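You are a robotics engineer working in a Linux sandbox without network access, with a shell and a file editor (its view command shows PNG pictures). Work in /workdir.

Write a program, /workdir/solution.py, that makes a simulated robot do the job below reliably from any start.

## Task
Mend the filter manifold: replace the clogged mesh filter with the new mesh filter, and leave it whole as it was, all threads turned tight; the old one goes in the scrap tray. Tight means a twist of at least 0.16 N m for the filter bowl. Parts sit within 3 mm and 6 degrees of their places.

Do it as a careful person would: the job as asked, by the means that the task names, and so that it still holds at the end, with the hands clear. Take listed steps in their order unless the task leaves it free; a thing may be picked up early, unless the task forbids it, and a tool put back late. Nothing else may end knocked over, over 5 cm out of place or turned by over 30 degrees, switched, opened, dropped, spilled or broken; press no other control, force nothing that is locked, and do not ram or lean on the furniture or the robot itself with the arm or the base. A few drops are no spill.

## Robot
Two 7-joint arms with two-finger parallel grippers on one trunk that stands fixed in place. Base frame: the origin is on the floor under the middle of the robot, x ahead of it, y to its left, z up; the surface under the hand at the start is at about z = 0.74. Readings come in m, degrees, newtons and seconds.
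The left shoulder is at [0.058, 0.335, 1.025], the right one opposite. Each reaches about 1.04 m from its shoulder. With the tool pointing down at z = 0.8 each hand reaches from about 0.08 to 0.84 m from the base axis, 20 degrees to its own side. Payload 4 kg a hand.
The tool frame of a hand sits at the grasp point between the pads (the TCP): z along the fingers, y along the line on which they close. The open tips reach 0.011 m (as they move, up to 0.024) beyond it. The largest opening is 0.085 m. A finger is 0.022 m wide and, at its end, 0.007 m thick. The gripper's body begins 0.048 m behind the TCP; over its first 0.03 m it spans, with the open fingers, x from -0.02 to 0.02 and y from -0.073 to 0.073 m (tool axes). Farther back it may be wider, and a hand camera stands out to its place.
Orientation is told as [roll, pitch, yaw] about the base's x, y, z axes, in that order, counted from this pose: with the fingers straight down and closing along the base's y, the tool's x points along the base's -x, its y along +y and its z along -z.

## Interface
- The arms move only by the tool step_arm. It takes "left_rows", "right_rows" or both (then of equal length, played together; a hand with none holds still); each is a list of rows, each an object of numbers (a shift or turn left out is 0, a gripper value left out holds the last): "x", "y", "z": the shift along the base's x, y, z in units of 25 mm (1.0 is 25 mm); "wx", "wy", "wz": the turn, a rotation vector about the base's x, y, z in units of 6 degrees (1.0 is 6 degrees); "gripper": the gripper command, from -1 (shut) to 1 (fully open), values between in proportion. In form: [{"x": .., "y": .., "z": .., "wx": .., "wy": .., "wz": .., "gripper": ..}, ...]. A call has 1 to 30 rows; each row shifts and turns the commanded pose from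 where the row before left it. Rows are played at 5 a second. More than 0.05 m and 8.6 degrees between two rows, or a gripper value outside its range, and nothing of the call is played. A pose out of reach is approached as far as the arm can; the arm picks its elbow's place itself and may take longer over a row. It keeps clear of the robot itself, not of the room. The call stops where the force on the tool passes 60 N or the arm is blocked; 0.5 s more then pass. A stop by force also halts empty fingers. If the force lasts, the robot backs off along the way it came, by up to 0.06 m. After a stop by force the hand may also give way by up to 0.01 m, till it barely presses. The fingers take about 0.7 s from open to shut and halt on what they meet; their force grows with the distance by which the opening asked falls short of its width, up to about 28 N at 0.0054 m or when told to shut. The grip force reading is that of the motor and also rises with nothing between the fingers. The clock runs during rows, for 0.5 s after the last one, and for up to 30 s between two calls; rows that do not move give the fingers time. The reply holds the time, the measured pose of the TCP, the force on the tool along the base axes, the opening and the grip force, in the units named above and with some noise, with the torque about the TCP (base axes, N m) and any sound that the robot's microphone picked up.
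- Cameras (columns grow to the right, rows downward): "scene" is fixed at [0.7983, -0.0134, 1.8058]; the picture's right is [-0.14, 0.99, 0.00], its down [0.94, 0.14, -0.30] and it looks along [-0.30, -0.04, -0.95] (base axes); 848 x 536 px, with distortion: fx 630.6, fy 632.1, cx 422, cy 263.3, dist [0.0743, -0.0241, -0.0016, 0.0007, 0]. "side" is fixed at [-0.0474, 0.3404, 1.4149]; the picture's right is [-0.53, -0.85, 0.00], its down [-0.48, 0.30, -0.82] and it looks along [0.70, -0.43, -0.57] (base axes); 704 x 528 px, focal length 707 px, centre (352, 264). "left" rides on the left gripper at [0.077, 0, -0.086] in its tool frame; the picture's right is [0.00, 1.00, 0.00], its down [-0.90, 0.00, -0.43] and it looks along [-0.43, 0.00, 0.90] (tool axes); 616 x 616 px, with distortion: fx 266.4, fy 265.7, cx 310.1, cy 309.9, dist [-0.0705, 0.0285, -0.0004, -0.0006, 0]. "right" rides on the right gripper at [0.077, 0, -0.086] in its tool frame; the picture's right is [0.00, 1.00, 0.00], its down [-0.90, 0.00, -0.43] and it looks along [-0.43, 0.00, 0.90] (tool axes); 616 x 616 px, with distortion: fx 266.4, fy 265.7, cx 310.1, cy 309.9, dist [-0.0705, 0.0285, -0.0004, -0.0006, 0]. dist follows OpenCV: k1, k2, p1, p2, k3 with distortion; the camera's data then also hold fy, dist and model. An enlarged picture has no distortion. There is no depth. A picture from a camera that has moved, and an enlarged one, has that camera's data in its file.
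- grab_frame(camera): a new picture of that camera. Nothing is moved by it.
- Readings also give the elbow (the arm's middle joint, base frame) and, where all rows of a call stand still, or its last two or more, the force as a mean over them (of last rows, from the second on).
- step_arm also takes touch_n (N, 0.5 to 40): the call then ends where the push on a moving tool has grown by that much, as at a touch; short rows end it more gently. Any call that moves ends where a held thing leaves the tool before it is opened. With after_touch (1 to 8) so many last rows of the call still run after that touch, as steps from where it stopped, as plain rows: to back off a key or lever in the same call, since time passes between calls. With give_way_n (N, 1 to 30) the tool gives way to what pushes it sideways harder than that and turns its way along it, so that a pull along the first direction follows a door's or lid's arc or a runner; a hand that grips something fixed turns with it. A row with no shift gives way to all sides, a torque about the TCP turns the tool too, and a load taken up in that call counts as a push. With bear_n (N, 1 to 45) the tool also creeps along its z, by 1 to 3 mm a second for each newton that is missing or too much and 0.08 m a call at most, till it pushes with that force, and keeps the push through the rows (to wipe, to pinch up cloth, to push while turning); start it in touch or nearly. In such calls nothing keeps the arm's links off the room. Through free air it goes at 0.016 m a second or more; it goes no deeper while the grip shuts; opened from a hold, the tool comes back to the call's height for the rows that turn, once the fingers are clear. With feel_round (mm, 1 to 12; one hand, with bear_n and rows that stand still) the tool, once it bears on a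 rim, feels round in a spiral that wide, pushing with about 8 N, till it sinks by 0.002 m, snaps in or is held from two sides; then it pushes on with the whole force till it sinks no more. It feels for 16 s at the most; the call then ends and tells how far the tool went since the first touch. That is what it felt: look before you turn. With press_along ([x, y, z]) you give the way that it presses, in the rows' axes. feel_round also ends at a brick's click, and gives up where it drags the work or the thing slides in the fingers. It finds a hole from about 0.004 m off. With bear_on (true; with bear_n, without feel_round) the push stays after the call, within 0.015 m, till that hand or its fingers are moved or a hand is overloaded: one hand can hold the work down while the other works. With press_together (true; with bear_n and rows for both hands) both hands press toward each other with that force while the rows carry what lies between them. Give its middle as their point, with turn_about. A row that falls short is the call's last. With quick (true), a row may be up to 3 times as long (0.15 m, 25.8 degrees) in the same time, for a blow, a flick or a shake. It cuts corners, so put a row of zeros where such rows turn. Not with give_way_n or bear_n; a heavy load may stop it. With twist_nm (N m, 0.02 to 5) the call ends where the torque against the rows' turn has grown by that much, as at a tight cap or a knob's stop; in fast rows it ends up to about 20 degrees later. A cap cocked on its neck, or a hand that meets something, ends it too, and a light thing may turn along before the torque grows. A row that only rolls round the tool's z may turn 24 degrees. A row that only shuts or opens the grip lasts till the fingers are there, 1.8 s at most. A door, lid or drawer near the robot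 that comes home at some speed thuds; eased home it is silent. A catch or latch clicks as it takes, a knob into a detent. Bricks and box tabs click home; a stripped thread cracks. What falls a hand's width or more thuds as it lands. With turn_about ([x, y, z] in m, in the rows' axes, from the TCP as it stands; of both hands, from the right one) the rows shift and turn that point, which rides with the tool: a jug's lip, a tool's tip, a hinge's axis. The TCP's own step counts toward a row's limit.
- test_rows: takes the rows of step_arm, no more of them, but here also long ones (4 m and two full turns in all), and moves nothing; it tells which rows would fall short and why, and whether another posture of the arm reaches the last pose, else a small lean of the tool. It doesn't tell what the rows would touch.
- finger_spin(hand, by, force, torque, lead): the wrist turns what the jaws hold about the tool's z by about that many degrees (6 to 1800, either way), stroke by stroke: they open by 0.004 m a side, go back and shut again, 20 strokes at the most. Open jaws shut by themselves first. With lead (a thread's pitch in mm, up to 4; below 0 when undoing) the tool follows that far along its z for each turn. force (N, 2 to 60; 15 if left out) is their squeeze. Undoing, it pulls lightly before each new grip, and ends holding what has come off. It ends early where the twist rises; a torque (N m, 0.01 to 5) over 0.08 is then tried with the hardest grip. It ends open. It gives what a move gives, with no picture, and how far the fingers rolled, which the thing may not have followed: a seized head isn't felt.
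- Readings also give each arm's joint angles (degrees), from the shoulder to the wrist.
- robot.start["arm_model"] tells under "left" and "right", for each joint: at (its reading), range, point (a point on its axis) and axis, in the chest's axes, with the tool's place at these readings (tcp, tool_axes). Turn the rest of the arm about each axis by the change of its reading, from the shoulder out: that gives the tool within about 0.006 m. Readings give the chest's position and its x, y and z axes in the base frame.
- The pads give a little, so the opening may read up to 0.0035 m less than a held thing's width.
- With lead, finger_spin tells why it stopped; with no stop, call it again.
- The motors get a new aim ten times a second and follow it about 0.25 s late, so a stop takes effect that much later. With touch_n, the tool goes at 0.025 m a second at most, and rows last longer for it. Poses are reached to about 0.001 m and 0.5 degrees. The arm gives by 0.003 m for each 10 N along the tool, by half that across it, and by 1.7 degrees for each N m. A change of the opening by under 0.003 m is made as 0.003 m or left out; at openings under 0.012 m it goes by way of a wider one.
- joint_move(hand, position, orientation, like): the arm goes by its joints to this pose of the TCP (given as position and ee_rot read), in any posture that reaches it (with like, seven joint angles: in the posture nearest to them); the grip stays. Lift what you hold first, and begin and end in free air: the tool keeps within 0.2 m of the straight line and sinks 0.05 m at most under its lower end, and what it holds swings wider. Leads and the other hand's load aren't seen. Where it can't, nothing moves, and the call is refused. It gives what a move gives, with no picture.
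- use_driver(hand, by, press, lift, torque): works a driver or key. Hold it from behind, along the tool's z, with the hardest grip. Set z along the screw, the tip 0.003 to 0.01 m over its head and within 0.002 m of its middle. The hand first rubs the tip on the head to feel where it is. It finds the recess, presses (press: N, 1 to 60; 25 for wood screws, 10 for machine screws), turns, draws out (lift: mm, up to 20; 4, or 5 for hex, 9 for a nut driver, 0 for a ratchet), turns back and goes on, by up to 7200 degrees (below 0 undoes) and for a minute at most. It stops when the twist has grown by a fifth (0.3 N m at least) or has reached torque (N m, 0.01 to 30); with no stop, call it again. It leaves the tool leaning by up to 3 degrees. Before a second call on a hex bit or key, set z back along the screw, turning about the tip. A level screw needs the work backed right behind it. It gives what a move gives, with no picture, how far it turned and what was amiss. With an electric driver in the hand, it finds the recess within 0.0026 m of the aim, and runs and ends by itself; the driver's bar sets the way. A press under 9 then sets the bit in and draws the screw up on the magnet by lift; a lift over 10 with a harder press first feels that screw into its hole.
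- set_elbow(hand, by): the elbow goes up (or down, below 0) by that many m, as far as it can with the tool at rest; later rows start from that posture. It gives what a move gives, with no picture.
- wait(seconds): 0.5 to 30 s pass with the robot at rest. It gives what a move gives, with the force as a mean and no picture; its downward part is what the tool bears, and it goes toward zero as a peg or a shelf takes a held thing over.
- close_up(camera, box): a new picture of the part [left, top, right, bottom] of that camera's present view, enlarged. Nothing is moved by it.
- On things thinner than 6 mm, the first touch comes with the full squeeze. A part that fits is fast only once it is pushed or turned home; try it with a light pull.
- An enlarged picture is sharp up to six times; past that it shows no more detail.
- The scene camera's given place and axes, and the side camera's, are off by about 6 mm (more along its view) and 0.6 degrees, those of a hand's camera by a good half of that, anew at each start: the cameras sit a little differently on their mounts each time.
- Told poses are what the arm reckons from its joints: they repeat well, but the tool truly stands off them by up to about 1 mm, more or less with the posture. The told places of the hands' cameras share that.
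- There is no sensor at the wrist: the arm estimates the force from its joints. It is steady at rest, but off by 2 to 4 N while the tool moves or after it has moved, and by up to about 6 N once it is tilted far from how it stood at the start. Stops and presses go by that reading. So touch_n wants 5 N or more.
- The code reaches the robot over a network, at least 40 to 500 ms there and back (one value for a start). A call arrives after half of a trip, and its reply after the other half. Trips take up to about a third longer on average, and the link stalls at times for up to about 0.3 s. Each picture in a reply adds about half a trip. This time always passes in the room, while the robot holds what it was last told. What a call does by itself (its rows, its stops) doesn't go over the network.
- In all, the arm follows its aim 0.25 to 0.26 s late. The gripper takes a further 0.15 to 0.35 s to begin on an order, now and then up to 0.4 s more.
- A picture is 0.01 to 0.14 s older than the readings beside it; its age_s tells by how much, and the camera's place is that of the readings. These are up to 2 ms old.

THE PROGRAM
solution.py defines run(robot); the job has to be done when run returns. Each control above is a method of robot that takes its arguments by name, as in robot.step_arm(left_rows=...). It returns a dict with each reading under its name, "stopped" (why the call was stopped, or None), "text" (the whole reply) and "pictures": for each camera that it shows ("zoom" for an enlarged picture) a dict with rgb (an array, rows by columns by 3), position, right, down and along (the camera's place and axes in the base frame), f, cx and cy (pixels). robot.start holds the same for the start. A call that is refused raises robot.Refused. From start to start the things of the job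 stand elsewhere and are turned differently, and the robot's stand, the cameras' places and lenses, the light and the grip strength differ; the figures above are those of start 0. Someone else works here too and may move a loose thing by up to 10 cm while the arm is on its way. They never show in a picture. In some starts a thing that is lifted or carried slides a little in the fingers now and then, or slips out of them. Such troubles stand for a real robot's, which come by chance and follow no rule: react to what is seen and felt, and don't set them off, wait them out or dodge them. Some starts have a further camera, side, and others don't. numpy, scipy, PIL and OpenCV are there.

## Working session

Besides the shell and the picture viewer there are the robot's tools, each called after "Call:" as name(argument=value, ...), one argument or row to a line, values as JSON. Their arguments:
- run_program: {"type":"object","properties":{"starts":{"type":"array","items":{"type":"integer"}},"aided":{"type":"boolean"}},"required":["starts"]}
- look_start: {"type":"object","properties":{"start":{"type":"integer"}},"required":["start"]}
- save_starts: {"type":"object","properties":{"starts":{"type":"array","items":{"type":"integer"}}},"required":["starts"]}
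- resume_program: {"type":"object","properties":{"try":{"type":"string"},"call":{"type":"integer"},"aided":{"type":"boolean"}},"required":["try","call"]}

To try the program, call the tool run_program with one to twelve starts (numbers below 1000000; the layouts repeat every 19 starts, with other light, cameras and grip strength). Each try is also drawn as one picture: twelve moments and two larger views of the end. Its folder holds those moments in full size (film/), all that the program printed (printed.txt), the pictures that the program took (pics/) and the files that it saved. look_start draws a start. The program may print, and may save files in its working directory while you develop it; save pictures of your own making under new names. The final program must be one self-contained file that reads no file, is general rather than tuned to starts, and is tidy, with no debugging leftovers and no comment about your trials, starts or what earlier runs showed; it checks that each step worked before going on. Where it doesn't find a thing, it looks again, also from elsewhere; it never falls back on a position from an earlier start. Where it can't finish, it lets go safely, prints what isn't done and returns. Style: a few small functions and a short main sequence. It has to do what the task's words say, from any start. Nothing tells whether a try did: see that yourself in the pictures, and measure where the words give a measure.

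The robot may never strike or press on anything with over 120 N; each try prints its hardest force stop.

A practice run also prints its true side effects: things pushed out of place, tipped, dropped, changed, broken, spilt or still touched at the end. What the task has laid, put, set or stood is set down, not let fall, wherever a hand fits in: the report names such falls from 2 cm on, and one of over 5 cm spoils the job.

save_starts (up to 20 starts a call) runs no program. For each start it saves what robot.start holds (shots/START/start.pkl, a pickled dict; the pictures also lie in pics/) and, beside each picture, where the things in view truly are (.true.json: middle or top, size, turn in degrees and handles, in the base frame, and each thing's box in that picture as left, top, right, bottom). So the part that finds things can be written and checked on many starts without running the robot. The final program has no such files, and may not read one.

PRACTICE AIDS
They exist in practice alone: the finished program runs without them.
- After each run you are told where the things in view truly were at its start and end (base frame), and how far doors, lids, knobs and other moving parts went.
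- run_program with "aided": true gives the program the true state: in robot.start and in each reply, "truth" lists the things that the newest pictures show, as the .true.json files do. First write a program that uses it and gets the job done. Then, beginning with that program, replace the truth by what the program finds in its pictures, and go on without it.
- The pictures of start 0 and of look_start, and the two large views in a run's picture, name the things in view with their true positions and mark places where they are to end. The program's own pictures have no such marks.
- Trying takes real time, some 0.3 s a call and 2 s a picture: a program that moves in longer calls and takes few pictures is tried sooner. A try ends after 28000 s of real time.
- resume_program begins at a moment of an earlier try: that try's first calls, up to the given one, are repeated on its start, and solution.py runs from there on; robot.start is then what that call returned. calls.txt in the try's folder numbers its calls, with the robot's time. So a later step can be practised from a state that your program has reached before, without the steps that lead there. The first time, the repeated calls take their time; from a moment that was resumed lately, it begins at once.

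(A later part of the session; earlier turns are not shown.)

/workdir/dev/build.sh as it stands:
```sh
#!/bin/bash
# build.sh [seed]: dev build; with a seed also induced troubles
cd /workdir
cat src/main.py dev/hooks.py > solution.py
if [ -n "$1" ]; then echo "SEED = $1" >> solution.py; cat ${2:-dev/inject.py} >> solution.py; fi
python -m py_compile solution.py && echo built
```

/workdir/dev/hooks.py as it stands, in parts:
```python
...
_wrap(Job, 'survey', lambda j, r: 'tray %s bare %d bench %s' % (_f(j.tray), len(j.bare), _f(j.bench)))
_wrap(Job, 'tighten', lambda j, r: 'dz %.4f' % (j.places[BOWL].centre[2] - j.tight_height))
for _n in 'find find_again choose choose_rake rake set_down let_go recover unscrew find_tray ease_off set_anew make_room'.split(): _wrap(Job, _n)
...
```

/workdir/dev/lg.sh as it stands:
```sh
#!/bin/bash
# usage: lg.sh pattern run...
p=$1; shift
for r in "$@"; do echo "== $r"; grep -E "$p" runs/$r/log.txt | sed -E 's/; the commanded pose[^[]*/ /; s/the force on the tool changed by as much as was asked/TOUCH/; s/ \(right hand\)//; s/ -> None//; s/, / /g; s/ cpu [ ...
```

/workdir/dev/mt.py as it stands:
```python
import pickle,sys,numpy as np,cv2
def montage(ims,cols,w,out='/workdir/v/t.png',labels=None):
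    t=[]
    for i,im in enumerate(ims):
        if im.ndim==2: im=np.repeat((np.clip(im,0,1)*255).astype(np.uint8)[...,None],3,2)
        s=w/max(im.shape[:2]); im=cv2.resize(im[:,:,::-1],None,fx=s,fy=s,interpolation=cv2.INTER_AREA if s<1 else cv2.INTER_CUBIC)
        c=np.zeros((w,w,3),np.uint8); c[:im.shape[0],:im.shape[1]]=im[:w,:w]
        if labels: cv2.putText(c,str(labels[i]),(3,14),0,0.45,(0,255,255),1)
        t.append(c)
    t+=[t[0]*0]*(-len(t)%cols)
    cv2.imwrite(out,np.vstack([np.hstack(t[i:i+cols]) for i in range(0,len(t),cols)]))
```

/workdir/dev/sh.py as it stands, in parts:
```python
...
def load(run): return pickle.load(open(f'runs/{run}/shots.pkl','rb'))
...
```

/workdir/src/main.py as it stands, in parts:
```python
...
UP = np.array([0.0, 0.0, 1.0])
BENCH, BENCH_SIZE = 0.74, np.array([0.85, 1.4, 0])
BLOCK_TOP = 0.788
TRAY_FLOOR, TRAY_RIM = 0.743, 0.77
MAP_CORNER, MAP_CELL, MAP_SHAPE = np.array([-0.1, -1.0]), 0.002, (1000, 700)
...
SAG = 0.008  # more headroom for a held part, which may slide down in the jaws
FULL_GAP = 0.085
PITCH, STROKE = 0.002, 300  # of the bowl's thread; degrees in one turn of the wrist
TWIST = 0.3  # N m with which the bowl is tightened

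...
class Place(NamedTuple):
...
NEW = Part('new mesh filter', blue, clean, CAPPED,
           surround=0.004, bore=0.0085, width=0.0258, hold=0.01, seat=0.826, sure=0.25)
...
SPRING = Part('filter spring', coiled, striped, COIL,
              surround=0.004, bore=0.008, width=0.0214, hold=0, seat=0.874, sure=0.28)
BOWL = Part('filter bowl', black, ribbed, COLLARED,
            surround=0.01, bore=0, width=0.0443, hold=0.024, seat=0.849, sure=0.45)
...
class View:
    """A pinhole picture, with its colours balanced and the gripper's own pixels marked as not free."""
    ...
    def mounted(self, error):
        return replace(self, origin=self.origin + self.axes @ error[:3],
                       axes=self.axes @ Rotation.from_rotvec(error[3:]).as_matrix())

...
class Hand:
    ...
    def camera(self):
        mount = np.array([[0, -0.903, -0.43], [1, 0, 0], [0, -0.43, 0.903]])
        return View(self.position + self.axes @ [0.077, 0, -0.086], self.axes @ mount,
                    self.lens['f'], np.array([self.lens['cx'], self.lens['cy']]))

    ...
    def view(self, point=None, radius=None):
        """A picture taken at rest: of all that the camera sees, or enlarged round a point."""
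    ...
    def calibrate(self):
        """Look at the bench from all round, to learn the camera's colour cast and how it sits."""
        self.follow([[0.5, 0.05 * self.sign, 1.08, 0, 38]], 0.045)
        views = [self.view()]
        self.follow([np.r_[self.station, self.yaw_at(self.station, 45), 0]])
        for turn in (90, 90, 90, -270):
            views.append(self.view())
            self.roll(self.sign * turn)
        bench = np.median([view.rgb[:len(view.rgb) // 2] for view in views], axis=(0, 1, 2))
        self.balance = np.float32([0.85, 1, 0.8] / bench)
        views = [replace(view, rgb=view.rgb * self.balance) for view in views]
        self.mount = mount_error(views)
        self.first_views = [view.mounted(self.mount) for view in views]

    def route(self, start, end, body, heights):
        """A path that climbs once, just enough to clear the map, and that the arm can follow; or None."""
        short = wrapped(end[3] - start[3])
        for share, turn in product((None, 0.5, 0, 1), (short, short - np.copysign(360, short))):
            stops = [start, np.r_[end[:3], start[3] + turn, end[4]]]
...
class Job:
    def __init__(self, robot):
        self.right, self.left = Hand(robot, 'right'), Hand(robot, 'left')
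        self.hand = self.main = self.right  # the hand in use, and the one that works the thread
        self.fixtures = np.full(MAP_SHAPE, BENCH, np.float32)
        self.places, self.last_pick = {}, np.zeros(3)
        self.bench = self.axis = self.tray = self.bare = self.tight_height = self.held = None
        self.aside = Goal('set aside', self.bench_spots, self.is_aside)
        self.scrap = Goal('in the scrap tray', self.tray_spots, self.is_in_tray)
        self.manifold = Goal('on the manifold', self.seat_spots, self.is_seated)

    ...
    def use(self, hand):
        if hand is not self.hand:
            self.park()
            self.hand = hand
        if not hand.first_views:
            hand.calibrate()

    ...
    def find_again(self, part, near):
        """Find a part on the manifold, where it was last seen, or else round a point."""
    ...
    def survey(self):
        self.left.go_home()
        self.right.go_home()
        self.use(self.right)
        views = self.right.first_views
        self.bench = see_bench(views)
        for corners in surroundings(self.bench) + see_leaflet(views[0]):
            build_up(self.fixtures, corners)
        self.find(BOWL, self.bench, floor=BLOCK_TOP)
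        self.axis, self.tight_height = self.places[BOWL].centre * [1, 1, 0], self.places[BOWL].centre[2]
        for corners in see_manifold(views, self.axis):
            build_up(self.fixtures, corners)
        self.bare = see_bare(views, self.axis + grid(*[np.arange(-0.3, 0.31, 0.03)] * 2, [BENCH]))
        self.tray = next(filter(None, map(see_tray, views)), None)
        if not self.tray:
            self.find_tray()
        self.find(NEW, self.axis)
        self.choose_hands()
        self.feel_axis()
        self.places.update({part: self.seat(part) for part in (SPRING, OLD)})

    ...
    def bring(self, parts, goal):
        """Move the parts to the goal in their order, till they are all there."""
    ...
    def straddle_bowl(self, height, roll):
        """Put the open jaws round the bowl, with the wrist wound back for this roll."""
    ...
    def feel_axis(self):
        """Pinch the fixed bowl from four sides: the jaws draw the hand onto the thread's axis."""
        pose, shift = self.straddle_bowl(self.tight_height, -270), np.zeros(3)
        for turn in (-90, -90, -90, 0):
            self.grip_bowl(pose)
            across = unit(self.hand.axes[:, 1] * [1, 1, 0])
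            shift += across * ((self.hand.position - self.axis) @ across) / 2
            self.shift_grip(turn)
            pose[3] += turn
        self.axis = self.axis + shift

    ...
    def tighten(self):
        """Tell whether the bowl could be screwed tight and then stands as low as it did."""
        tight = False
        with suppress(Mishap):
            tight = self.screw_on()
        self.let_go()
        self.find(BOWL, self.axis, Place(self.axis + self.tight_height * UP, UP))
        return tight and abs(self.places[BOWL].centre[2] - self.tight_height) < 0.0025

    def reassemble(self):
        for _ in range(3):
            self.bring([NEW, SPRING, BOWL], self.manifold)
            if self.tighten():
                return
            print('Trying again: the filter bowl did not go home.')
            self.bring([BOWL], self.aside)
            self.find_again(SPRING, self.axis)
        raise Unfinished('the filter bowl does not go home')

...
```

```bash
cd /workdir && W=230 dev/lg.sh 'calibrate|feel_axis|survey|glance|check_grip|lower|tighten|feel_in' 026_start137; W=200 dev/lg.sh 'recognise|MOVED|find ' 026_start142; grep -h calibrate runs/02[0-6]*/log.txt runs/01[89]*/log.txt | sed -E 's/.*None//; s/cpu.*//' | head -100 | paste - - 
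```

```text
== 026_start137
33 calibrate [ 5.2 2.5 -13.6] [ 0.07 0.48 -0.39]
119 lower [.5272 -.0861 .8758 -17 .] -> -0.0008681 [.5278 -.0863 .8749 -17 -.2] gap 0.0644 F[1.3 1.9 1.4] j[-7 66 -82 82 65 86 90]
142 feel_axis seen [.5272 -.0861 .8468] felt [.5262 -.086 .] true [.525 -.085 .841]
142/231 survey tray ([.5442 .1481 .],0.4209,[.0744 .0639]) bare 268 bench [.6 -.085 .74]
149 lower [.5262 -.086 .8758 -302 .] -> -6.808e-05 [.5264 -.086 .8757 58 .] gap 0.0644 F[1.4 0.8 1.9] j[65 64 85 86 -64 88 -103]
236 glance bowl #15 match 0.77 marks 1.00 err [ 1.2 -1. 0. ] tilt 0/0
241 lower [.5262 -.086 .8801 330 .] -> 5.164e-06 [.5259 -.086 .8801 -30 -.] gap 0.0683 F[-1.3 -0.3 1.9] j[-4 56 -66 82 51 75 85]
252 check_grip #16 P([-.0002 -. .0316]|[-. . -1.000]) match 0.94 err [ 1.6 -0.2 -1.2] tilt 0/0
256 lower [.3471 -.146 .8246 330 .] -> -0.0009992 [.3467 -.1455 .8236 -30 .1] gap 0.0448 F[0.8 -0.1 -2.7] j[-11 44 -65 123 56 50 61]
261 glance bowl #17 match 0.86 marks 1.00 err [ 2.2 -0.1 0. ] tilt 0/0
268 glance spring #18 match 0.59 marks 1.00 err [ 1.2 -1. 0. ] tilt 0/0
272 lower [.5262 -.086 .8906 330 .] -> 0.0001187 [.5259 -.0858 .8907 -30 .2] gap 0.0451 F[2.3 0.0 0.5] j[-4 54 -65 82 50 75 86]
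280 check_grip #19 P([. . .0167]|[. . -1.000]) match 0.67 err [ 1. 0.2 -0.6] tilt 0/0
284 lower [.4673 -.2661 .7667 330 -.2] -> -0.0005007 [.4671 -.2659 .7662 -30 -.2] gap 0.0220 F[0.6 -0.7 0.3] j[-28 57 -60 111 64 54 84]
289 glance spring #20 match 0.52 marks 1.00 err [ 1.2 -0.1 0. ] tilt 0/0
303 glance clogged #22 match 0.43 marks 1.00 err [ 1.2 -1. 0. ] tilt 0/0
308 lower [.5262 -.086 .8444 315 .] -> 0.0001133 [.5267 -.0856 .8445 -45 .1] gap 0.0504 F[4.2 1.5 0.4] j[-2 56 -60 84 51 69 70]
316 check_grip #23 P([.0003 -. .0188]|[-. -. -1.000]) match 0.39 err [ 3.1 -0.7 0.9] tilt 0/0
320 lower [.5508 .1444 .7998 315 .2] -> 0.001697 [.5505 .1451 .8015 -45 .3] gap 0.0255 F[1.7 1.2 2.8] j[31 73 -53 40 51 82 73]
326 glance clogged #24 match 0.50 marks 1.00 err [ 3.7 -0.4 -1. ] tilt 0/0
336 glance new #26 match 0.86 marks 1.00 err [ 2. -0.2 4.7] tilt 0/0
342 lower [.461 -.1322 .8011 345 .] -> -0.0002004 [.4616 -.1322 .8009 -15 .] gap 0.0500 F[1.9 0.6 0.9] j[-9 54 -59 104 56 57 91]
348 check_grip #27 P([.0007 .0003 .0172]|[. . -1.000]) match 0.90 err [ 2.2 -0.5 6.2] tilt 0/0
354 check_grip #28 P([.0008 .0004 .0172]|[. . -1.000]) match 0.90 err [1.6 0.7 5.8] tilt 0/0
359 lower [.3778 -.0269 .7952 330 -.1] -> 0.005634 [.3776 -.0264 .8008 -30 -.1] gap 0.0262 F[0.6 0.8 2.2] j[10 51 -55 105 52 53 60]
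364 glance new #29 match 0.61 marks 1.00 err [2.2 0.9 0. ] tilt 0/0
402 glance new -> EXC the new mesh filter is not at its place #36 match 0.00 marks 1.00 err [-33.1 30.6 4.9] tilt 0/0
479 glance new #47 match 0.88 marks 1.00 err [1.7 0.2 5.1] tilt 0/0
485 lower [.3767 -.0268 .8015 90 .] -> -0.0001732 [.3758 -.0274 .8013 90 -.1] gap 0.0504 F[2.1 -0.5 0.4] j[42 36 -2 107 2 37 -135]
491 check_grip #48 P([-.0011 -.0002 .0181]|[-. -. -1.000]) match 0.83 err [ 0.9 -1.5 5.3] tilt 0/0
500 lower [.526 -.0872 .8441 90 .2002] -> 0.005609 [.5261 -.0873 .8497 90 .2] gap 0.0262 F[1.4 0.6 0.8] j[27 40 -1 86 0 54 -117]
517 feel_in [.5265 -.0873 .8488 91 .6] gap 0.0259 F[0.3 3.2 8.7] j[27 40 0 87 -1 52 -116] | the right tool went since the first touch: [-0.0002 0.0 -0.0007]
523 glance new #49 match 0.46 marks 1.00 err [ 1.2 -1. 0. ] tilt 0/0
528 glance spring #50 match 0.81 marks 1.00 err [ 1.2 -0.1 0. ] tilt 0/0
536 lower [.4672 -.2661 .7666 90 .] -> 0.001019 [.4672 -.266 .7676 90 -.1] gap 0.0451 F[0.3 -0.9 0.5] j[10 38 1 113 -2 28 -97]
543 check_grip #51 P([.0001 . .0178]|[. -. -1.000]) match 0.66 err [ 1.3 -0.2 -0.2] tilt 0/0
547 lower [.5262 -.0859 .8918 90 -.1] -> 0.0001001 [.5266 -.0859 .8919 90 .1] gap 0.0220 F[1.4 0.6 1.9] j[29 37 2 83 -2 60 -116]
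552 glance spring #52 match 0.71 marks 1.00 err [1.2 0. 0. ] tilt 0/0
557 glance bowl -> EXC the filter bowl is not at its place #53 match 0.40 marks 1.00 err [-15.3 -28.3 0. ] tilt 0/0
662 glance bowl #66 match 0.83 marks 1.00 err [ 1.6 -1.1 4.4] tilt 0/0
668 lower [.3466 -.1471 .8285 255 .] -> 0.00013 [.3466 -.1473 .8286 -105 -.4] gap 0.0683 F[1.2 0.4 -0.4] j[5 30 -37 123 30 36 12]
674 check_grip #67 P([.0005 .0001 .031]|[.01 -. -1.000]) match 0.99 err [ 1.7 -0.7 4.6] tilt 0/0
683 lower [.5259 -.0866 .88 255 -.4] -> 0.005469 [.5265 -.0859 .8855 -105 -.3] gap 0.0437 F[1.5 0.9 -2.8] j[6 44 -38 82 28 64 26]
700 feel_in [.5257 -.0863 .8839 -108 -1.100] gap 0.0437 F[4.6 -9.4 6.2] j[7 42 -36 84 27 61 24] | the right tool went since the first touch: [-0.0005 -0.0001 -0.0017]
707 glance bowl #68 match 0.77 marks 1.00 err [ 1.2 -1. 0. ] tilt 0/0
718 lower [.5262 -.086 .878 -1.988 .] -> -0.0004 [.526 -.0857 .8776 -1.900 -.1] gap 0.0640 F[2.2 1.1 0.4] j[-2 53 -59 82 46 71 116]
843/1142 tighten -> True dz -0.0008
== 026_start142
 recognise #9 P([.5257 .0134 .8417]|[. . 1.000]) belief 0.80 [(0.79 1.0) (0.8 1.0) (0.79 1.0) (0.54 1.0)] err [ 0.7 -1.6 0.7] tilt 0/0
60 find bowl [.605 .015 .74] 
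 recognise #14 P([.4872 -.0785 .7799]|[. . 1.000]) belief 0.87 [(0.85 1.0) (0.86 1.0) (0.86 1.0) (0.88 1.0)] err [ 0.2 -0.5 1.9] tilt 0/0
97 find new [.5257 .0134 .] 
MOVED filter spring [-.0445 .0063 .]
 recognise #35 P([.4374 -.1666 .7511]|[.98 -.22 -.]) belief 0.72 [(0.9 1.0) (0.36 0.8) (0.54 1.0) (0.7 0.27)] err [ 1.4 -0.6 1.1] tilt 90/0
 recognise #39 P([.4365 -.1664 .7508]|[. . 1.000]) belief 0.90 [(0.88 1.0) (0.85 1.0) (0.89 1.0) (0.9 1.0)] err [ 0.5 -0.4 0.8] tilt 0/0
438 find spring [.3921 -.1617 .89] P([.3913 -.1603 .75]|[. . 1.000]) 
MOVED filter bowl [-.0374 -.0379 .]
 recognise #49 P([.3766 -.0773 .7937]|[. . 1.000]) belief 0.88 [(0.91 1.0) (0.85 1.0) (0.68 1.0) (0.82 1.0)] err [ 0.6 -0.3 0.7] tilt 0/0
 recognise #53 P([.3769 -.0774 .7939]|[. . 1.000]) belief 0.87 [(0.81 1.0) (0.85 1.0) (0.89 1.0) (0.47 1.0)] err [ 0.9 -0.4 0.9] tilt 0/0
544 find bowl [.3385 -.1144 .8874] P([.3383 -.1145 .793]|[. . 1.000]) 
 recognise #62 P([.5258 .0138 .8413]|[. . 1.000]) belief 0.82 [(0.79 1.0) (0.85 1.0) (0.79 1.0) (0.52 1.0)] err [ 0.8 -1.2 0.3] tilt 0/0
730 find bowl [.5253 .0148 .] P([.5253 .0148 .8417]|[. . 1.000]) 
 [-1.2  0.8 -5.6] [-0.03 -0.04  0.07] 	 [-1.2  1.5 12.5] [ 0.01 -0.41  0.17] 
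 [-1.6  3.4 -3.1] [-0.13 -0.31  0.06] 	 [ 0.6  3.7 -2.6] [ 0.14 -0.    0.02] 
 [-0.1  0.2 -2.4] [-0.02  0.17  0.21] 	 [ 1.1 -1.8 -9.3] [-0.14  0.1  -0.28] 
 [-3.   1.3  0.2] [-0.11 -0.04 -0.01] 	 [1.  1.5 3.4] [ 0.07  0.   -0.47] 
 [ 3.7 -1.4  1.4] [ 0.19 -0.08  0.17] 	 [ 1.6 -1.4  8.2] [-0.19 -0.34  0.42] 
 [ 0.8  1.7 -5.4] [-0.14 -0.16 -0.17] 	 [-2.5  0.6  8.2] [ 0.09  0.38 -0.3 ] 
 [3.9 0.1 4.3] [-0.12  0.36  0.23] 	 [ 0.2 -1.1 -0.9] [-0.04  0.18  0.21] 
 [5.5 2.1 1.1] [ 0.58 -0.26 -0.27] 	 [ 0.8 -0.3 -0.9] [-0.21 -0.1   0.23] 
 [5.3 2.6 0.1] [-0.51 -0.29 -0.04] 	 [-1.6  0.9  2. ] [-0.14 -0.03 -0.24] 
 [ 0.2 -0.1  0.4] [0.32 0.07 0.29] 	 [ 2.8 -0.6  4.4] [-0.11  0.24  0.07] 
 [ 1.5  0.2 -4.6] [-0.38  0.    0.14] 	 [-1.  -1.8  6.1] [-0.18 -0.07 -0.1 ] 
 [1.7 0.6 0.9] [-0.29 -0.08 -0.06] 	 [-2.   1.3  1.1] [-0.18  0.15  0.36] 
 [-0.5  0.4  4.5] [ 0.3  -0.39  0.42] 	 [ 1.7 -0.9  2.7] [ 0.14  0.02 -0.13] 
 [-2.4  0.3 -3.6] [ 0.08  0.08 -0.29] 	 [-0.4 -0.4 -3.5] [ 0.14 -0.35 -0.1 ] 
 [-4.4  1.4  4.1] [ 0.24 -0.16  0.07] 	 [ 2.3 -0.3  0.2] [-0.32 -0.47  0.19] 
 [-3.1 -1.6  0.8] [-0.21 -0.25 -0.22] 	 [-4.4 -0.1 -6.2] [-0.14 -0.13 -0.02] 
 [-1.8  0.3  1.7] [ 0.03  0.15 -0.06] 	 [1.7 1.3 5.6] [ 0.14 -0.11  0.05] 
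 [0.5 1.9 2.3] [-0.31  0.01  0.04] 	 [ 0.   1.8 -0.6] [0.16 0.04 0.2 ] 
 [ 2.2  5.4 -0.4] [ 0.09  0.07 -0.2 ] 	 [1.1 1.2 0.9] [-0.02 -0.09  0.1 ] 
 [ 0.7  0.5 -6.3] [ 0.23 -0.16  0.31] 	 [2.8 4.1 3.5] [0.46 0.11 0.06] 
 [-0.4  0.9 -6.2] [ 0.02 -0.38  0.18] 	 [ 0.2 -0.9 -1.6] [-0.1   0.09 -0.07] 
 [1.5 2.1 0.8] [-0.42  0.09 -0.31] 	 [-0.5 -0.8 -5.8] [-0.51  0.27 -0.01] 
 [  5.2   2.5 -13.6] [ 0.07  0.48 -0.39] 	 [1.3 2.4 4.1] [-0.21  0.24  0.01] 
 [ 0.5  0.1 -0.7] [-0.03  0.25  0.31] 	 [ 2.2 -1.9  2.4] [ 0.01 -0.14  0.1 ] 
 [-1.2 -1.7  5.6] [-0.08  0.18 -0.26] 	 [-2.2  2.1  5.1] [-0.14 -0.18 -0.07] 
 [ 0.7 -1.1 -0.6] [-0.43 -0.17  0.07] 	 [ 5.9 -1.6 -1.5] [0.1  0.06 0.27] 
 [ 2.9 -2.4 -0.7] [ 0.09  0.33 -0.12] 	 [ 0.7 -1.2 -1. ] [ 0.02 -0.02 -0.35] 
 [ 3.2 -0.7  2.5] [ 0.04 -0.32 -0.19] 	 [ 0.6 -0.5 -6.7] [ 0.09 -0.23  0.31] 
 [-2.2  1.9 -3.1] [-0.11  0.25  0.15] 	 [2.1 0.2 6.2] [0.04 0.02 0.27] 
 [-1.4 -1.  -0.3] [ 0.04  0.08 -0.48] 	 [-2.4  3.5  4.3] [ 0.01  0.33 -0.27] 
 [  0.2   2.9 -10.3] [-0.1   0.08 -0.24] 	 [0.8 1.  4.5] [-0.13  0.33 -0.01] 
 [-0.6  4.7  5.5] [-0.37  0.18 -0.31] 	 [-0.4  0.8 -4.1] [-0.07  0.34  0.08] 
 [-1.5  1.5 -5.9] [-0.15  0.23  0.34] 	 [ 0.5  4.6 -7.8] [ 0.17 -0.03  0.34] 
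 [ 3.5  3.  -1.5] [ 0.08  0.42 -0.  ] 	 [-1.4  6.6 -4. ] [-0.02 -0.08  0.1 ] 
 [-1.3  3.1 -1.6] [0.08 0.08 0.28] 	 [ 0.4  5.3 -7.7] [0.28 0.01 0.31] 
 [ 2.5  4.1 -4.8] [-0.26 -0.03  0.18] 	 [-0.8 -0.6  1.8] [ 0.34  0.18 -0.15] 
 [-0.   0.  -5.1] [-0.42 -0.02 -0.36] 	 [-1.6  0.6  2. ] [ 0.37 -0.02 -0.22] 
 [-0.8  0.7  0.6] [-0.14 -0.11  0.14] 	 [-1.2  4.8  4.8] [-0.4   0.01  0.4 ] 
 [ 0.4 -0.5  3.4] [0.43 0.15 0.29] 	 [ 1.3 -0.9 -1.6] [ 0.1   0.1  -0.29] 
 [-2.1 -2.5  6.2] [ 0.48 -0.14 -0.13] 	 [-2.8  1.5  2.7] [ 0.13 -0.15  0.06] 
 [1.9 6.4 2.1] [ 0.26 -0.05  0.11] 	
```

```bash
cd /workdir && python dev/sh.py 5 330 026_start137:0,1,2,3,4,6,7,8,9
```

```text
(no output)
```

View /workdir/v/t.png

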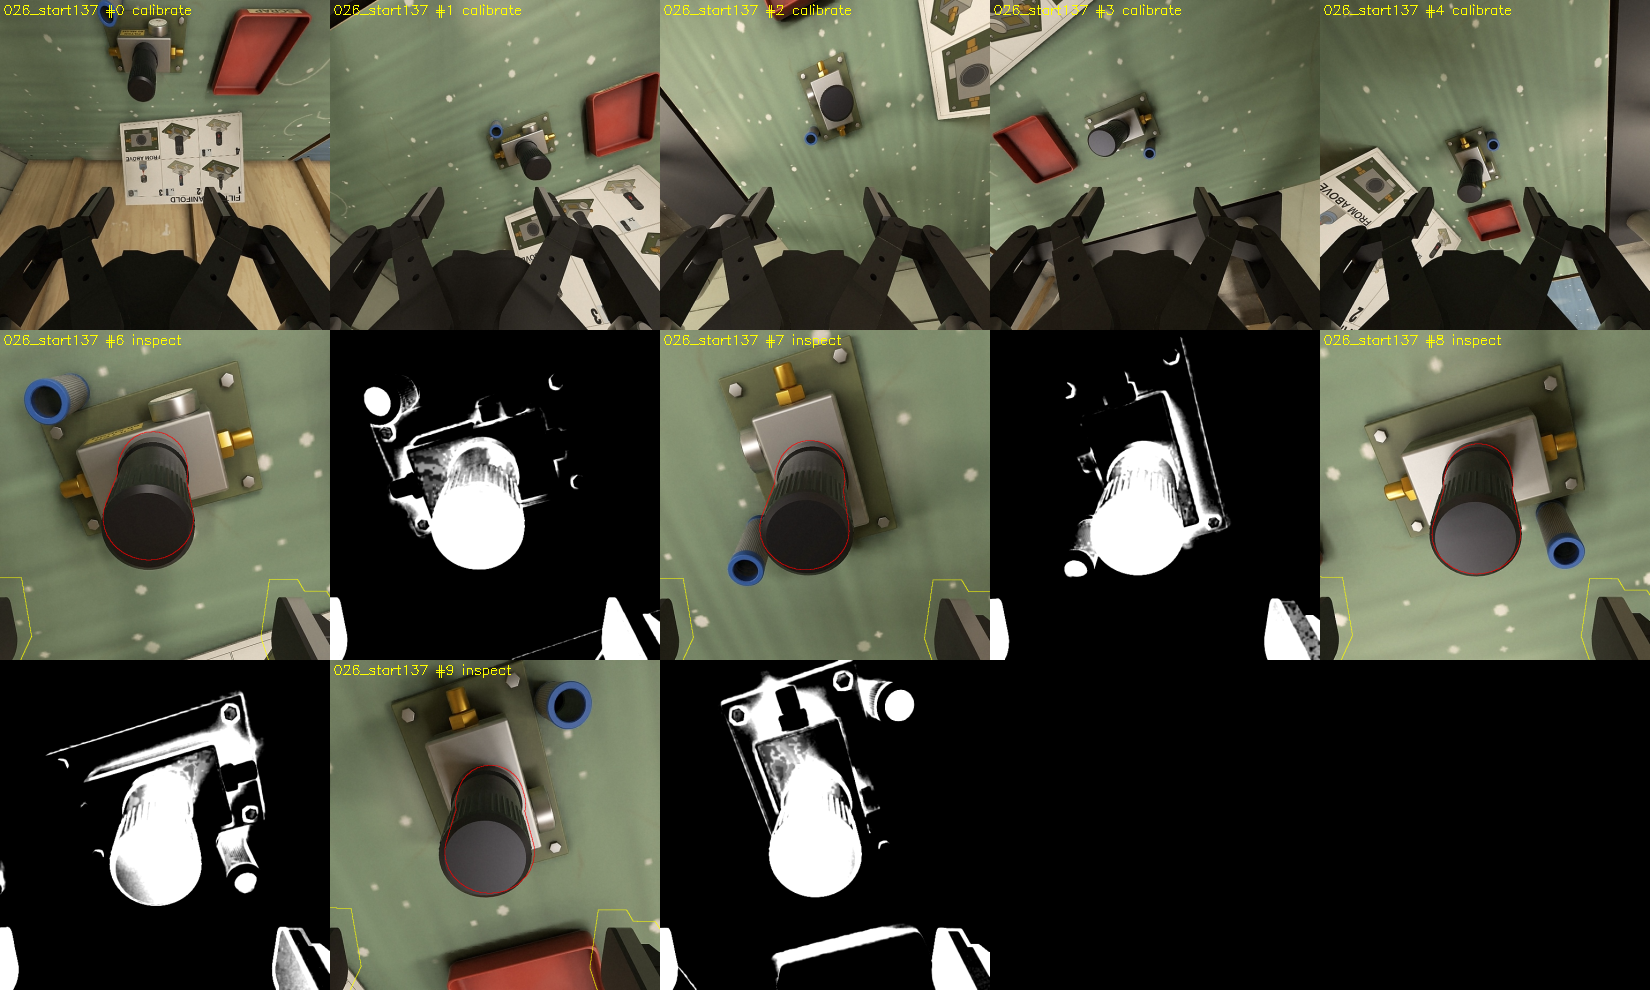

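```bash
cd /workdir && cat > dev/t17.py <<'E'
import re,glob,numpy as np
rows=[]
for p in sorted(glob.glob('runs/0[12]*/log.txt')):
    if p<'runs/013': continue
    t=open(p).read()
    c=re.search(r'calibrate  -> None \[(.*?)\] \[(.*?)\]',t); e=re.findall(r'recognise.*belief 0\.[6-9].* err \[(.*?)\] tilt 0/0',t)[:2]
    if c and len(e)==2: rows.append((p[5:-8],[float(x) for x in c[1].split()+c[2].split()],[[float(x) for x in k.split()] for k in e]))
z=np.array([[r[2][0][2],r[2][1][2]] for r in rows]); print(len(z),z.mean(0),z.std(0),np.percentile(z,[0,2,50,98,100],axis=0))
m=np.array([r[1] for r in rows]); print(m.std(0))
for r,zz in sorted(zip(rows,z),key=lambda a:-abs(a[1][1]-1))[:10]: print(r)
print(np.corrcoef(np.c_[m,z].T)[-1].round(2))
E
python dev/t17.py
cat > dev/t18.py <<'E'
import sys; sys.path.insert(0,'src'); sys.path.insert(0,'dev')
from sh import *
import matplotlib; matplotlib.use('Agg')
E
python -c "import matplotlib" 2>&1 | tail -1; python - <<'E'
import json
for r in ('026_start137','026_start138','026_start139'):
    print(json.load(open(f'/workdir/runs/{r}/pics/000_right.json')))
    import glob
    print(json.load(open(sorted(glob.glob(f'/workdir/runs/{r}/pics/*_zoom.json'))[1])))
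E
```

```text
96 [0.19895833 1.21354167] [0.95976286 0.78297241] [[-2.9  -1.8 ]
 [-1.5  -0.04]
 [ 0.15  1.2 ]
 [ 2.39  2.91]
 [ 5.8   4.7 ]]
[2.10369116 2.0266323  3.9868881  0.2334478  0.18734759 0.21084319]
('026_start137', [5.2, 2.5, -13.6, 0.07, 0.48, -0.39], [[2.2, -1.1, 5.8], [2.0, -0.2, 4.7]])
('018_start48', [2.1, 0.2, 6.2, 0.04, 0.02, 0.27], [[-1.4, 0.0, -2.9], [-1.6, 0.4, -1.8]])
('014_start48', [2.2, 0.4, 6.1, 0.03, 0.01, 0.29], [[-1.3, 0.1, -2.4], [-1.6, 0.4, -1.3]])
('020_start79', [-3.0, 1.3, 0.2, -0.11, -0.04, -0.01], [[0.2, -0.0, 3.2], [-0.4, -1.1, 3.0]])
('020_start71', [-1.6, 3.4, -3.1, -0.13, -0.31, 0.06], [[0.6, -0.7, 2.3], [0.4, 0.4, 2.9]])
('014_start43', [-1.0, -2.2, 1.3, -0.17, -0.04, -0.13], [[1.3, -0.5, 1.0], [1.3, 0.3, 2.6]])
('025_start133', [-0.4, 0.9, -6.2, 0.02, -0.38, 0.18], [[0.0, -0.5, 1.4], [-0.0, 0.7, 2.5]])
('019_start56', [0.4, 5.3, -7.7, 0.28, 0.01, 0.31], [[-0.3, -0.3, 1.1], [-0.2, 0.2, 2.4]])
('021_start99', [2.3, -0.3, 0.2, -0.32, -0.47, 0.19], [[0.1, 0.5, 1.9], [0.2, 1.2, 2.4]])
('025_start132', [2.8, 4.1, 3.5, 0.46, 0.11, 0.06], [[0.5, -1.1, 1.4], [0.6, -0.3, 2.3]])
[-0.03  0.22 -0.39  0.08  0.   -0.06  0.86  1.  ]
ModuleNotFoundError: No module named 'matplotlib'
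{'position': [0.3125, -0.2444, 1.2007], 'right': [0.0048, 1.0, -0.0051], 'down': [0.8988, -0.0022, 0.4383], 'along': [0.4383, -0.0066, -0.8988], 'f': 266.4, 'cx': 310.1, 'cy': 309.9, 'fy': 265.7, 'dist': [-0.0705, 0.0285, -0.0004, -0.0006, 0], 'model': 'radial', 'age_s': 0.036}
{'position': [0.407, -0.1211, 1.085], 'right': [0.3591, 0.9333, 0.0002], 'down': [0.8401, -0.3234, 0.4356], 'along': [0.4066, -0.1563, -0.9002], 'f': 254.5, 'cx': 309.3, 'cy': 309.3, 'age_s': 0.021}
{'position': [0.389, -0.2789, 1.1569], 'right': [-0.0006, 1.0, 0.0001], 'down': [0.9026, 0.0004, 0.4305], 'along': [0.4305, 0.0004, -0.9026], 'f': 266.4, 'cx': 310.1, 'cy': 309.9, 'fy': 265.7, 'dist': [-0.0705, 0.0285, -0.0004, -0.0006, 0], 'model': 'radial', 'age_s': 0.037}
{'position': [0.4081, -0.122, 1.0867], 'right': [0.3649, 0.931, 0.0014], 'down': [0.839, -0.3294, 0.4331], 'along': [0.4038, -0.1568, -0.9014], 'f': 254.5, 'cx': 309.3, 'cy': 309.3, 'age_s': 0.044}
{'position': [0.3498, -0.1717, 1.2088], 'right': [0.0004, 1.0, 0.0015], 'down': [0.9018, -0.0009, 0.4322], 'along': [0.4322, 0.0012, -0.9018], 'f': 266.4, 'cx': 310.1, 'cy': 309.9, 'fy': 265.7, 'dist': [-0.0705, 0.0285, -0.0004, -0.0006, 0], 'model': 'radial', 'age_s': 0.055}
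{'position': [0.408, -0.1223, 1.0862], 'right': [0.3625, 0.932, 0.0024], 'down': [0.8393, -0.3276, 0.434], 'along': [0.4052, -0.1552, -0.9009], 'f': 254.5, 'cx': 309.3, 'cy': 309.3, 'age_s': 0.034}
```

```bash
cd /workdir && python - <<'E'
p='src/main.py'; s=open(p).read()
def rep(a,b):
    global s
    assert s.count(a)==1,a; s=s.replace(a,b)
rep('''BLOCK_TOP = 0.788
''','''BLOCK_TOP, TIGHT = 0.788, 0.841  # heights of the manifold's block, and of the bowl's centre when it is home
''')
rep('''FULL_GAP = 0.085
''','''FULL_GAP = 0.085
CAMERA_AXES = np.array([[0, -0.903, -0.43], [1, 0, 0], [0, -0.43, 0.903]])  # of a hand camera, in the tool frame
''')
rep('''        mount = np.array([[0, -0.903, -0.43], [1, 0, 0], [0, -0.43, 0.903]])
        return View(self.position + self.axes @ [0.077, 0, -0.086], self.axes @ mount,
''','''        return View(self.position + self.axes @ [0.077, 0, -0.086], self.axes @ CAMERA_AXES,
''')
rep('''        self.first_views = [view.mounted(self.mount) for view in views]
''','''        self.first_views = [view.mounted(self.mount) for view in views]

    def level(self, excess):
        """Correct the camera's mount, if it shows things this much too high."""
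        self.mount[:3] += excess * CAMERA_AXES[2]
''')
rep('self.bench = self.axis = self.tray = self.bare = self.tight_height = self.held = None','self.bench = self.axis = self.tray = self.bare = self.held = None')
rep('''        self.axis, self.tight_height = self.places[BOWL].centre * [1, 1, 0], self.places[BOWL].centre[2]
''','''        self.hand.level(self.places[BOWL].centre[2] - TIGHT)
        self.axis = self.places[BOWL].centre * [1, 1, 0]
        self.places[BOWL] = Place(self.axis + TIGHT * UP, UP)
''')
rep('self.straddle_bowl(self.tight_height, -270)','self.straddle_bowl(TIGHT, -270)')
rep('''Place(self.axis + self.tight_height * UP, UP))
        return tight and abs(self.places[BOWL].centre[2] - self.tight_height) < 0.0025''','''Place(self.axis + TIGHT * UP, UP))
        return tight and abs(self.places[BOWL].centre[2] - TIGHT) < 0.0025''')
rep('''        for _ in range(3):
            self.bring([NEW, SPRING, BOWL], self.manifold)
            if self.tighten():
                return
            print('Trying again: the filter bowl did not go home.')
            self.bring([BOWL], self.aside)
            self.find_again(SPRING, self.axis)
''','''        for attempt in range(3):
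            if attempt:
                print('Trying again: the filter bowl did not go home.')
                self.bring([BOWL], self.aside)
                self.find_again(SPRING, self.axis)
            self.bring([NEW, SPRING, BOWL], self.manifold)
            if self.tighten():
                return
''')
open(p,'w').write(s)
E
grep -n tight_height src/main.py; sed -i 's/j.tight_height/TIGHT/' dev/hooks.py; awk 'length>120' src/main.py | wc -l; cp src/main.py src/main_v19.py; dev/build.sh
```

```text
0
built
```

Call:
run_program(
  starts=[137,48,79,149,150,151,152,153,154,155,156,157],
  aided=true,
)

```text
start 137: the program ran to its end; ended at 572 s after 278 calls; force stops 0; side effects: none; picture: runs/027_start137/film.png
truly, at the start (base frame, m): new mesh filter middle [0.459, -0.132, 0.778], turned 12.0 degrees; filter bowl middle [0.525, -0.085, 0.841], turned -90.0 degrees; scrap tray top [0.545, 0.145, 0.743], turned -90.0 degrees; scrap tray middle [0.545, 0.145, 0.755], turned -90.0 degrees
truly, at the end (base frame, m): new mesh filter middle [0.524, -0.085, 0.826], turned -3.0 degrees; filter bowl middle [0.525, -0.085, 0.841], turned -91.0 degrees; clogged mesh filter middle [0.546, 0.145, 0.782], turned -90.0 degrees; scrap tray top [0.545, 0.145, 0.743], turned -90.0 degrees
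Done: the new filter is in, the bowl is tight and the old filter is in the scrap tray.

start 48: the program ran to its end; ended at 588 s after 283 calls; force stops 0; side effects: none; picture: runs/027_start48/film.png
truly, at the start (base frame, m): new mesh filter middle [0.602, -0.118, 0.778], turned 69.0 degrees; filter bowl middle [0.675, -0.135, 0.841], turned -90.0 degrees; scrap tray top [0.695, 0.095, 0.743], turned -90.0 degrees
truly, at the end (base frame, m): new mesh filter middle [0.676, -0.135, 0.826], turned 69.0 degrees; filter bowl middle [0.675, -0.135, 0.841], turned -134.0 degrees; clogged mesh filter middle [0.671, 0.096, 0.782], turned -75.0 degrees; scrap tray top [0.695, 0.095, 0.743], turned -90.0 degrees
Done: the new filter is in, the bowl is tight and the old filter is in the scrap tray.

start 79: the program ran to its end; ended at 577 s after 294 calls; force stops 0; side effects: none; picture: runs/027_start79/film.png
truly, at the start (base frame, m): new mesh filter middle [0.703, 0.097, 0.778], turned 17.0 degrees; filter bowl middle [0.675, -0.035, 0.841], turned -90.0 degrees; scrap tray top [0.695, 0.195, 0.743], turned -90.0 degrees
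truly, at the end (base frame, m): new mesh filter middle [0.674, -0.035, 0.826], turned 2.0 degrees; filter bowl middle [0.675, -0.035, 0.841], turned -118.0 degrees; clogged mesh filter middle [0.667, 0.192, 0.782], turned -60.0 degrees; scrap tray top [0.695, 0.195, 0.743], turned -90.0 degrees
Done: the new filter is in, the bowl is tight and the old filter is in the scrap tray.

start 149: the program ran to its end; ended at 571 s after 274 calls; force stops 0; side effects: none; picture: runs/027_start149/film.png
truly, at the start (base frame, m): new mesh filter middle [0.618, 0.057, 0.778], turned -55.0 degrees; filter bowl middle [0.525, -0.035, 0.841], turned -90.0 degrees; scrap tray top [0.545, 0.195, 0.743], turned -90.0 degrees; scrap tray middle [0.545, 0.195, 0.755], turned -90.0 degrees
truly, at the end (base frame, m): new mesh filter middle [0.525, -0.034, 0.826], turned -69.0 degrees; filter bowl middle [0.525, -0.035, 0.841], turned -103.0 degrees; clogged mesh filter middle [0.521, 0.194, 0.782], turned -90.0 degrees; scrap tray top [0.545, 0.195, 0.743], turned -90.0 degrees
Done: the new filter is in, the bowl is tight and the old filter is in the scrap tray.

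start 150: the program ran to its end; ended at 619 s after 274 calls; force stops 0; side effects: none; picture: runs/027_start150/film.png
truly, at the start (base frame, m): new mesh filter middle [0.581, -0.159, 0.778], turned 63.0 degrees; filter bowl middle [0.575, -0.035, 0.841], turned -90.0 degrees; scrap tray top [0.595, 0.195, 0.743], turned -90.0 degrees
truly, at the end (base frame, m): new mesh filter middle [0.575, -0.035, 0.826], turned 62.0 degrees; filter bowl middle [0.575, -0.035, 0.841], turned -90.0 degrees; clogged mesh filter middle [0.594, 0.194, 0.782], turned -60.0 degrees; scrap tray top [0.595, 0.195, 0.743], turned -90.0 degrees
Done: the new filter is in, the bowl is tight and the old filter is in the scrap tray.

start 151: the program ran to its end; ended at 575 s after 279 calls; force stops 0; side effects: none; picture: runs/027_start151/film.png
truly, at the start (base frame, m): new mesh filter middle [0.449, -0.069, 0.778], turned -48.0 degrees; filter bowl middle [0.575, -0.035, 0.841], turned -90.0 degrees; scrap tray top [0.595, 0.195, 0.743], turned -90.0 degrees; scrap tray middle [0.595, 0.195, 0.755], turned -90.0 degrees
truly, at the end (base frame, m): new mesh filter middle [0.575, -0.035, 0.826], turned -48.0 degrees; filter bowl middle [0.575, -0.035, 0.841], turned -106.0 degrees; clogged mesh filter middle [0.595, 0.195, 0.782], turned -60.0 degrees; scrap tray top [0.595, 0.195, 0.743], turned -90.0 degrees
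Done: the new filter is in, the bowl is tight and the old filter is in the scrap tray.

start 152: the program ran to its end; ended at 636 s after 323 calls; force stops 0; side effects: none; picture: runs/027_start152/film.png
truly, at the start (base frame, m): new mesh filter middle [0.644, -0.089, 0.778], turned 151.0 degrees; filter bowl middle [0.575, -0.035, 0.841], turned -90.0 degrees; scrap tray top [0.595, 0.195, 0.743], turned -90.0 degrees; scrap tray middle [0.595, 0.195, 0.755], turned -90.0 degrees
truly, at the end (base frame, m): new mesh filter middle [0.575, -0.035, 0.826], turned 136.0 degrees; filter bowl middle [0.575, -0.035, 0.841], turned -89.0 degrees; clogged mesh filter middle [0.593, 0.171, 0.782], turned -90.0 degrees; scrap tray top [0.595, 0.195, 0.743], turned -90.0 degrees
Trying again: the jaws missed the filter spring.
Done: the new filter is in, the bowl is tight and the old filter is in the scrap tray.

start 153: the program ran to its end; ended at 621 s after 295 calls; force stops 0; side effects: none; picture: runs/027_start153/film.png
truly, at the start (base frame, m): new mesh filter middle [0.704, 0.015, 0.778], turned 133.0 degrees; filter bowl middle [0.625, -0.035, 0.841], turned -90.0 degrees; scrap tray top [0.645, 0.195, 0.743], turned -90.0 degrees; scrap tray middle [0.645, 0.195, 0.755], turned -90.0 degrees
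truly, at the end (base frame, m): new mesh filter middle [0.626, -0.035, 0.826], turned 133.0 degrees; filter bowl middle [0.625, -0.035, 0.841], turned -134.0 degrees; clogged mesh filter middle [0.62, 0.171, 0.782], turned -60.0 degrees; scrap tray top [0.645, 0.195, 0.743], turned -90.0 degrees
Done: the new filter is in, the bowl is tight and the old filter is in the scrap tray.

start 154: the program ran to its end; ended at 584 s after 282 calls; force stops 0; side effects: none; picture: runs/027_start154/film.png
truly, at the start (base frame, m): new mesh filter middle [0.387, -0.109, 0.778], turned -125.0 degrees; filter bowl middle [0.525, -0.035, 0.841], turned -90.0 degrees; scrap tray top [0.545, 0.195, 0.743], turned -90.0 degrees; scrap tray middle [0.545, 0.195, 0.755], turned -90.0 degrees
truly, at the end (base frame, m): new mesh filter middle [0.525, -0.034, 0.826], turned -124.0 degrees; filter bowl middle [0.525, -0.035, 0.841], turned -103.0 degrees; clogged mesh filter middle [0.522, 0.195, 0.782], turned -90.0 degrees; scrap tray top [0.545, 0.195, 0.743], turned -90.0 degrees
Done: the new filter is in, the bowl is tight and the old filter is in the scrap tray.

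start 155: the program ran to its end; ended at 660 s after 286 calls; force stops 0; side effects: none; picture: runs/027_start155/film.png
truly, at the start (base frame, m): new mesh filter middle [0.703, 0.096, 0.778], turned 17.0 degrees; filter bowl middle [0.675, -0.035, 0.841], turned -90.0 degrees; scrap tray top [0.695, 0.195, 0.743], turned -90.0 degrees; scrap tray middle [0.695, 0.195, 0.755], turned -90.0 degrees
truly, at the end (base frame, m): new mesh filter middle [0.675, -0.035, 0.826], turned 13.0 degrees; filter bowl middle [0.675, -0.035, 0.841], turned -118.0 degrees; clogged mesh filter middle [0.67, 0.195, 0.782], turned -75.0 degrees; scrap tray top [0.695, 0.195, 0.743], turned -90.0 degrees
Done: the new filter is in, the bowl is tight and the old filter is in the scrap tray.

start 156: the program ran to its end; ended at 546 s after 278 calls; force stops 0; side effects: none; picture: runs/027_start156/film.png
truly, at the start (base frame, m): new mesh filter middle [0.459, -0.132, 0.778], turned 12.0 degrees; filter bowl middle [0.525, -0.085, 0.841], turned -90.0 degrees; scrap tray top [0.545, 0.145, 0.743], turned -90.0 degrees; scrap tray middle [0.545, 0.145, 0.755], turned -90.0 degrees
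truly, at the end (base frame, m): new mesh filter middle [0.526, -0.085, 0.826], turned -2.0 degrees; filter bowl middle [0.525, -0.085, 0.841], turned -87.0 degrees; clogged mesh filter middle [0.545, 0.145, 0.782], turned -90.0 degrees; scrap tray top [0.545, 0.145, 0.743], turned -90.0 degrees
Done: the new filter is in, the bowl is tight and the old filter is in the scrap tray.

start 157: the program ran to its end; ended at 692 s after 365 calls; force stops 0; side effects: none; picture: runs/027_start157/film.png
truly, at the start (base frame, m): new mesh filter middle [0.683, -0.271, 0.778], turned -27.0 degrees; filter bowl middle [0.625, -0.035, 0.841], turned -90.0 degrees; scrap tray top [0.645, 0.195, 0.743], turned -90.0 degrees; scrap tray middle [0.645, 0.195, 0.755], turned -90.0 degrees
truly, at the end (base frame, m): new mesh filter middle [0.625, -0.035, 0.826], turned -27.0 degrees; filter bowl middle [0.625, -0.035, 0.841], turned -132.0 degrees; clogged mesh filter middle [0.62, 0.17, 0.782], turned -61.0 degrees; scrap tray top [0.645, 0.195, 0.743], turned -90.0 degrees
Trying again: the jaws missed the filter spring.
Trying again: the filter bowl is not at its place.
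Done: the new filter is in, the bowl is tight and the old filter is in the scrap tray.
```

```bash
cd /workdir && cp src/main.py solution.py; for r in runs/027_*; do echo "${r#runs/} $(grep recognise $r/log.txt | sed -E 's/.*err (\[[^]]*\]).*/\1/' | tr -s ' ' | tr '\n' ' ') $(grep -o 'tighten.*dz [-0-9.]*' $r/log.txt) | lowers: $(grep ' lower ' $r/log.txt | sed -E 's/.*-> ([-0-9.e]*) .*/\1/' | python -c "import sys;v=[float(x)*1e3 for x in sys.stdin];print('%.1f..%.1f'%(min(v),max(v)))")"; done; W=170 dev/lg.sh 'EXC|recognise|seat belief' 027_start157; grep -h "STOP finger_spin" runs/02[5-7]*/log.txt | sed -E 's/ [0-9]+\.[0-9] [0-9]+ \[.*//' | sort | uniq -c
```

```text
027_start137 [ 2.1 -1.2 6.4] [ 1.8 -0.2 -0.4] [ 1.6 -1.7 -1. ]  tighten  -> True dz -0.0010 | lowers: -1.4..1.3
027_start149 [ 0.1 -0.1 0.3] [-0.4 -0.1 0.8] [-0.3 0. 0. ]  tighten  -> True dz 0.0000 | lowers: -1.3..1.4
027_start150 [ 0.3 -0.7 -0.6] [-0. 0.1 1.4] [ 0.3 -0.5 0.3]  tighten  -> True dz 0.0003 | lowers: -0.8..1.2
027_start151 [-0.3 -0.5 0.7] [0.1 0. 1.4] [-0.2 -0.5 0. ]  tighten  -> True dz 0.0000 | lowers: -1.2..1.1
027_start152 [ 0.2 -0.5 0.5] [-0. 0.6 1.4]  recognise #35 P([.4265 -.0052 .7316]|[.57 -.01 .82]) belief 0.00 [(0.0, 0.61), (0.0, 0.17), (0.0, 0.0), (0.0, 0.17)]  [0. 0.5 0.6] [ 0.2 -0.1 -0.3]  tighten  -> True dz -0.0003 | lowers: -2.6..1.8
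027_start153 [ 0. -0.8 0.1] [-0.2 -0.7 0.3] [-0.1 -0.4 1.1] [-0.2 -0.6 -0.1]  tighten  -> True dz -0.0001 | lowers: -1.4..1.0
027_start154 [ 0.6 -0.5 0.1] [-0.1 0.4 1.3] [ 0.7 -0.5 0.1]  tighten  -> True dz 0.0001 | lowers: -1.7..1.0
027_start155 [-0.6 -0.5 0.4] [-0.4 0.1 0.5] [-0.8 -0.7 0.1]  tighten  -> True dz 0.0001 | lowers: -1.5..0.6
027_start156 [ 0.7 -0.1 0.3] [0.8 0.6 0.9] [ 1.1 -0. -0.2]  tighten  -> True dz -0.0002 | lowers: -1.1..1.0
027_start157 [-0.1 -0.5 -1.1] [-0.7 -0.3 -0.4] [-0.1 0.5 1.2]  recognise #46 P([.5338 -.1864 .7291]|[-.28 -.5 .82]) belief 0.00 [(0.0, 0.18), (0.0, 0.33), (0.0, 0.28), (0.0, 0.0)]  [-0.3 0.7 0.9] [-0.6 0. -0.4]  tighten  -> True dz -0.0004 | lowers: -1.8..1.3
027_start48 [-1.4 0.2 -3.5] [-1.6 0.4 1.6] [-0.5 0.7 1.2]  tighten  -> True dz 0.0012 | lowers: -1.2..0.6
027_start79 [ 0.2 -0.2 3.6] [-0.3 0. 0.8] [ 0.6 -0.1 0.4]  tighten  -> True dz 0.0004 | lowers: -1.9..0.8
== 027_start157
 recognise #9 P([.6249 -.0355 .8399]|[. . 1.000]) belief 0.86 [(0.79 1.0) (0.87 1.0) (0.85 1.0) (0.76 1.0)] err [-0.1 -0.5 -1.1] tilt 0/0
 recognise #13 P([.6243 -.0353 .8406]|[. . 1.000]) belief 0.82 [(0.8 1.0) (0.81 1.0) (0.82 1.0) (0.79 1.0)] err [-0.7 -0.3 -0.4] tilt 0/0
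 recognise #25 P([.6829 -.2705 .7792]|[. . 1.000]) belief 0.86 [(0.87 1.0) (0.85 1.0) (0.84 1.0) (0.82 1.0)] err [-0.1 0.5 1.2] tilt 0/0
406/804 pick spring ([.5343 -.1853 .7666 345 .],0.0454,[.6243 -.0343 .864],345,0) -> EXC the jaws missed the filter spring gap 0.0000
 seat belief #42 0.09 
 recognise #46 P([.5338 -.1864 .7291]|[-.28 -.5 .82]) belief 0.00 [(0.0 0.18) (0.0 0.33) (0.0 0.28) (0.0 0.0)] 
 recognise #51 P([.6167 -.2253 .7509]|[. . 1.000]) belief 0.88 [(0.85 1.0) (0.84 1.0) (0.88 1.0) (0.88 1.0)] err [-0.3 0.7 0.9] tilt 0/0
524 glance bowl -> EXC the filter bowl is not at its place #57 match 0.43 marks 1.00 err [-0.7 0.7 0. ] tilt 0/0
524/1023 set_down [.6243 -.0343 .796] 105 0 -> EXC the filter bowl is not at its place 
 seat belief #59 0.78 err [-0.7 0.7 0. ] tilt 0/0
 recognise #63 P([.6244 -.035 .8406]|[. . 1.000]) belief 0.82 [(0.81 1.0) (0.82 1.0) (0.82 1.0) (0.76 1.0)] err [-0.6 0. -0.4] tilt 0/0
     74       STOP finger_spin the twist at the wrist rose to the torque asked for
```

```bash
cd /workdir && dev/build.sh 31
```

```text
built
```

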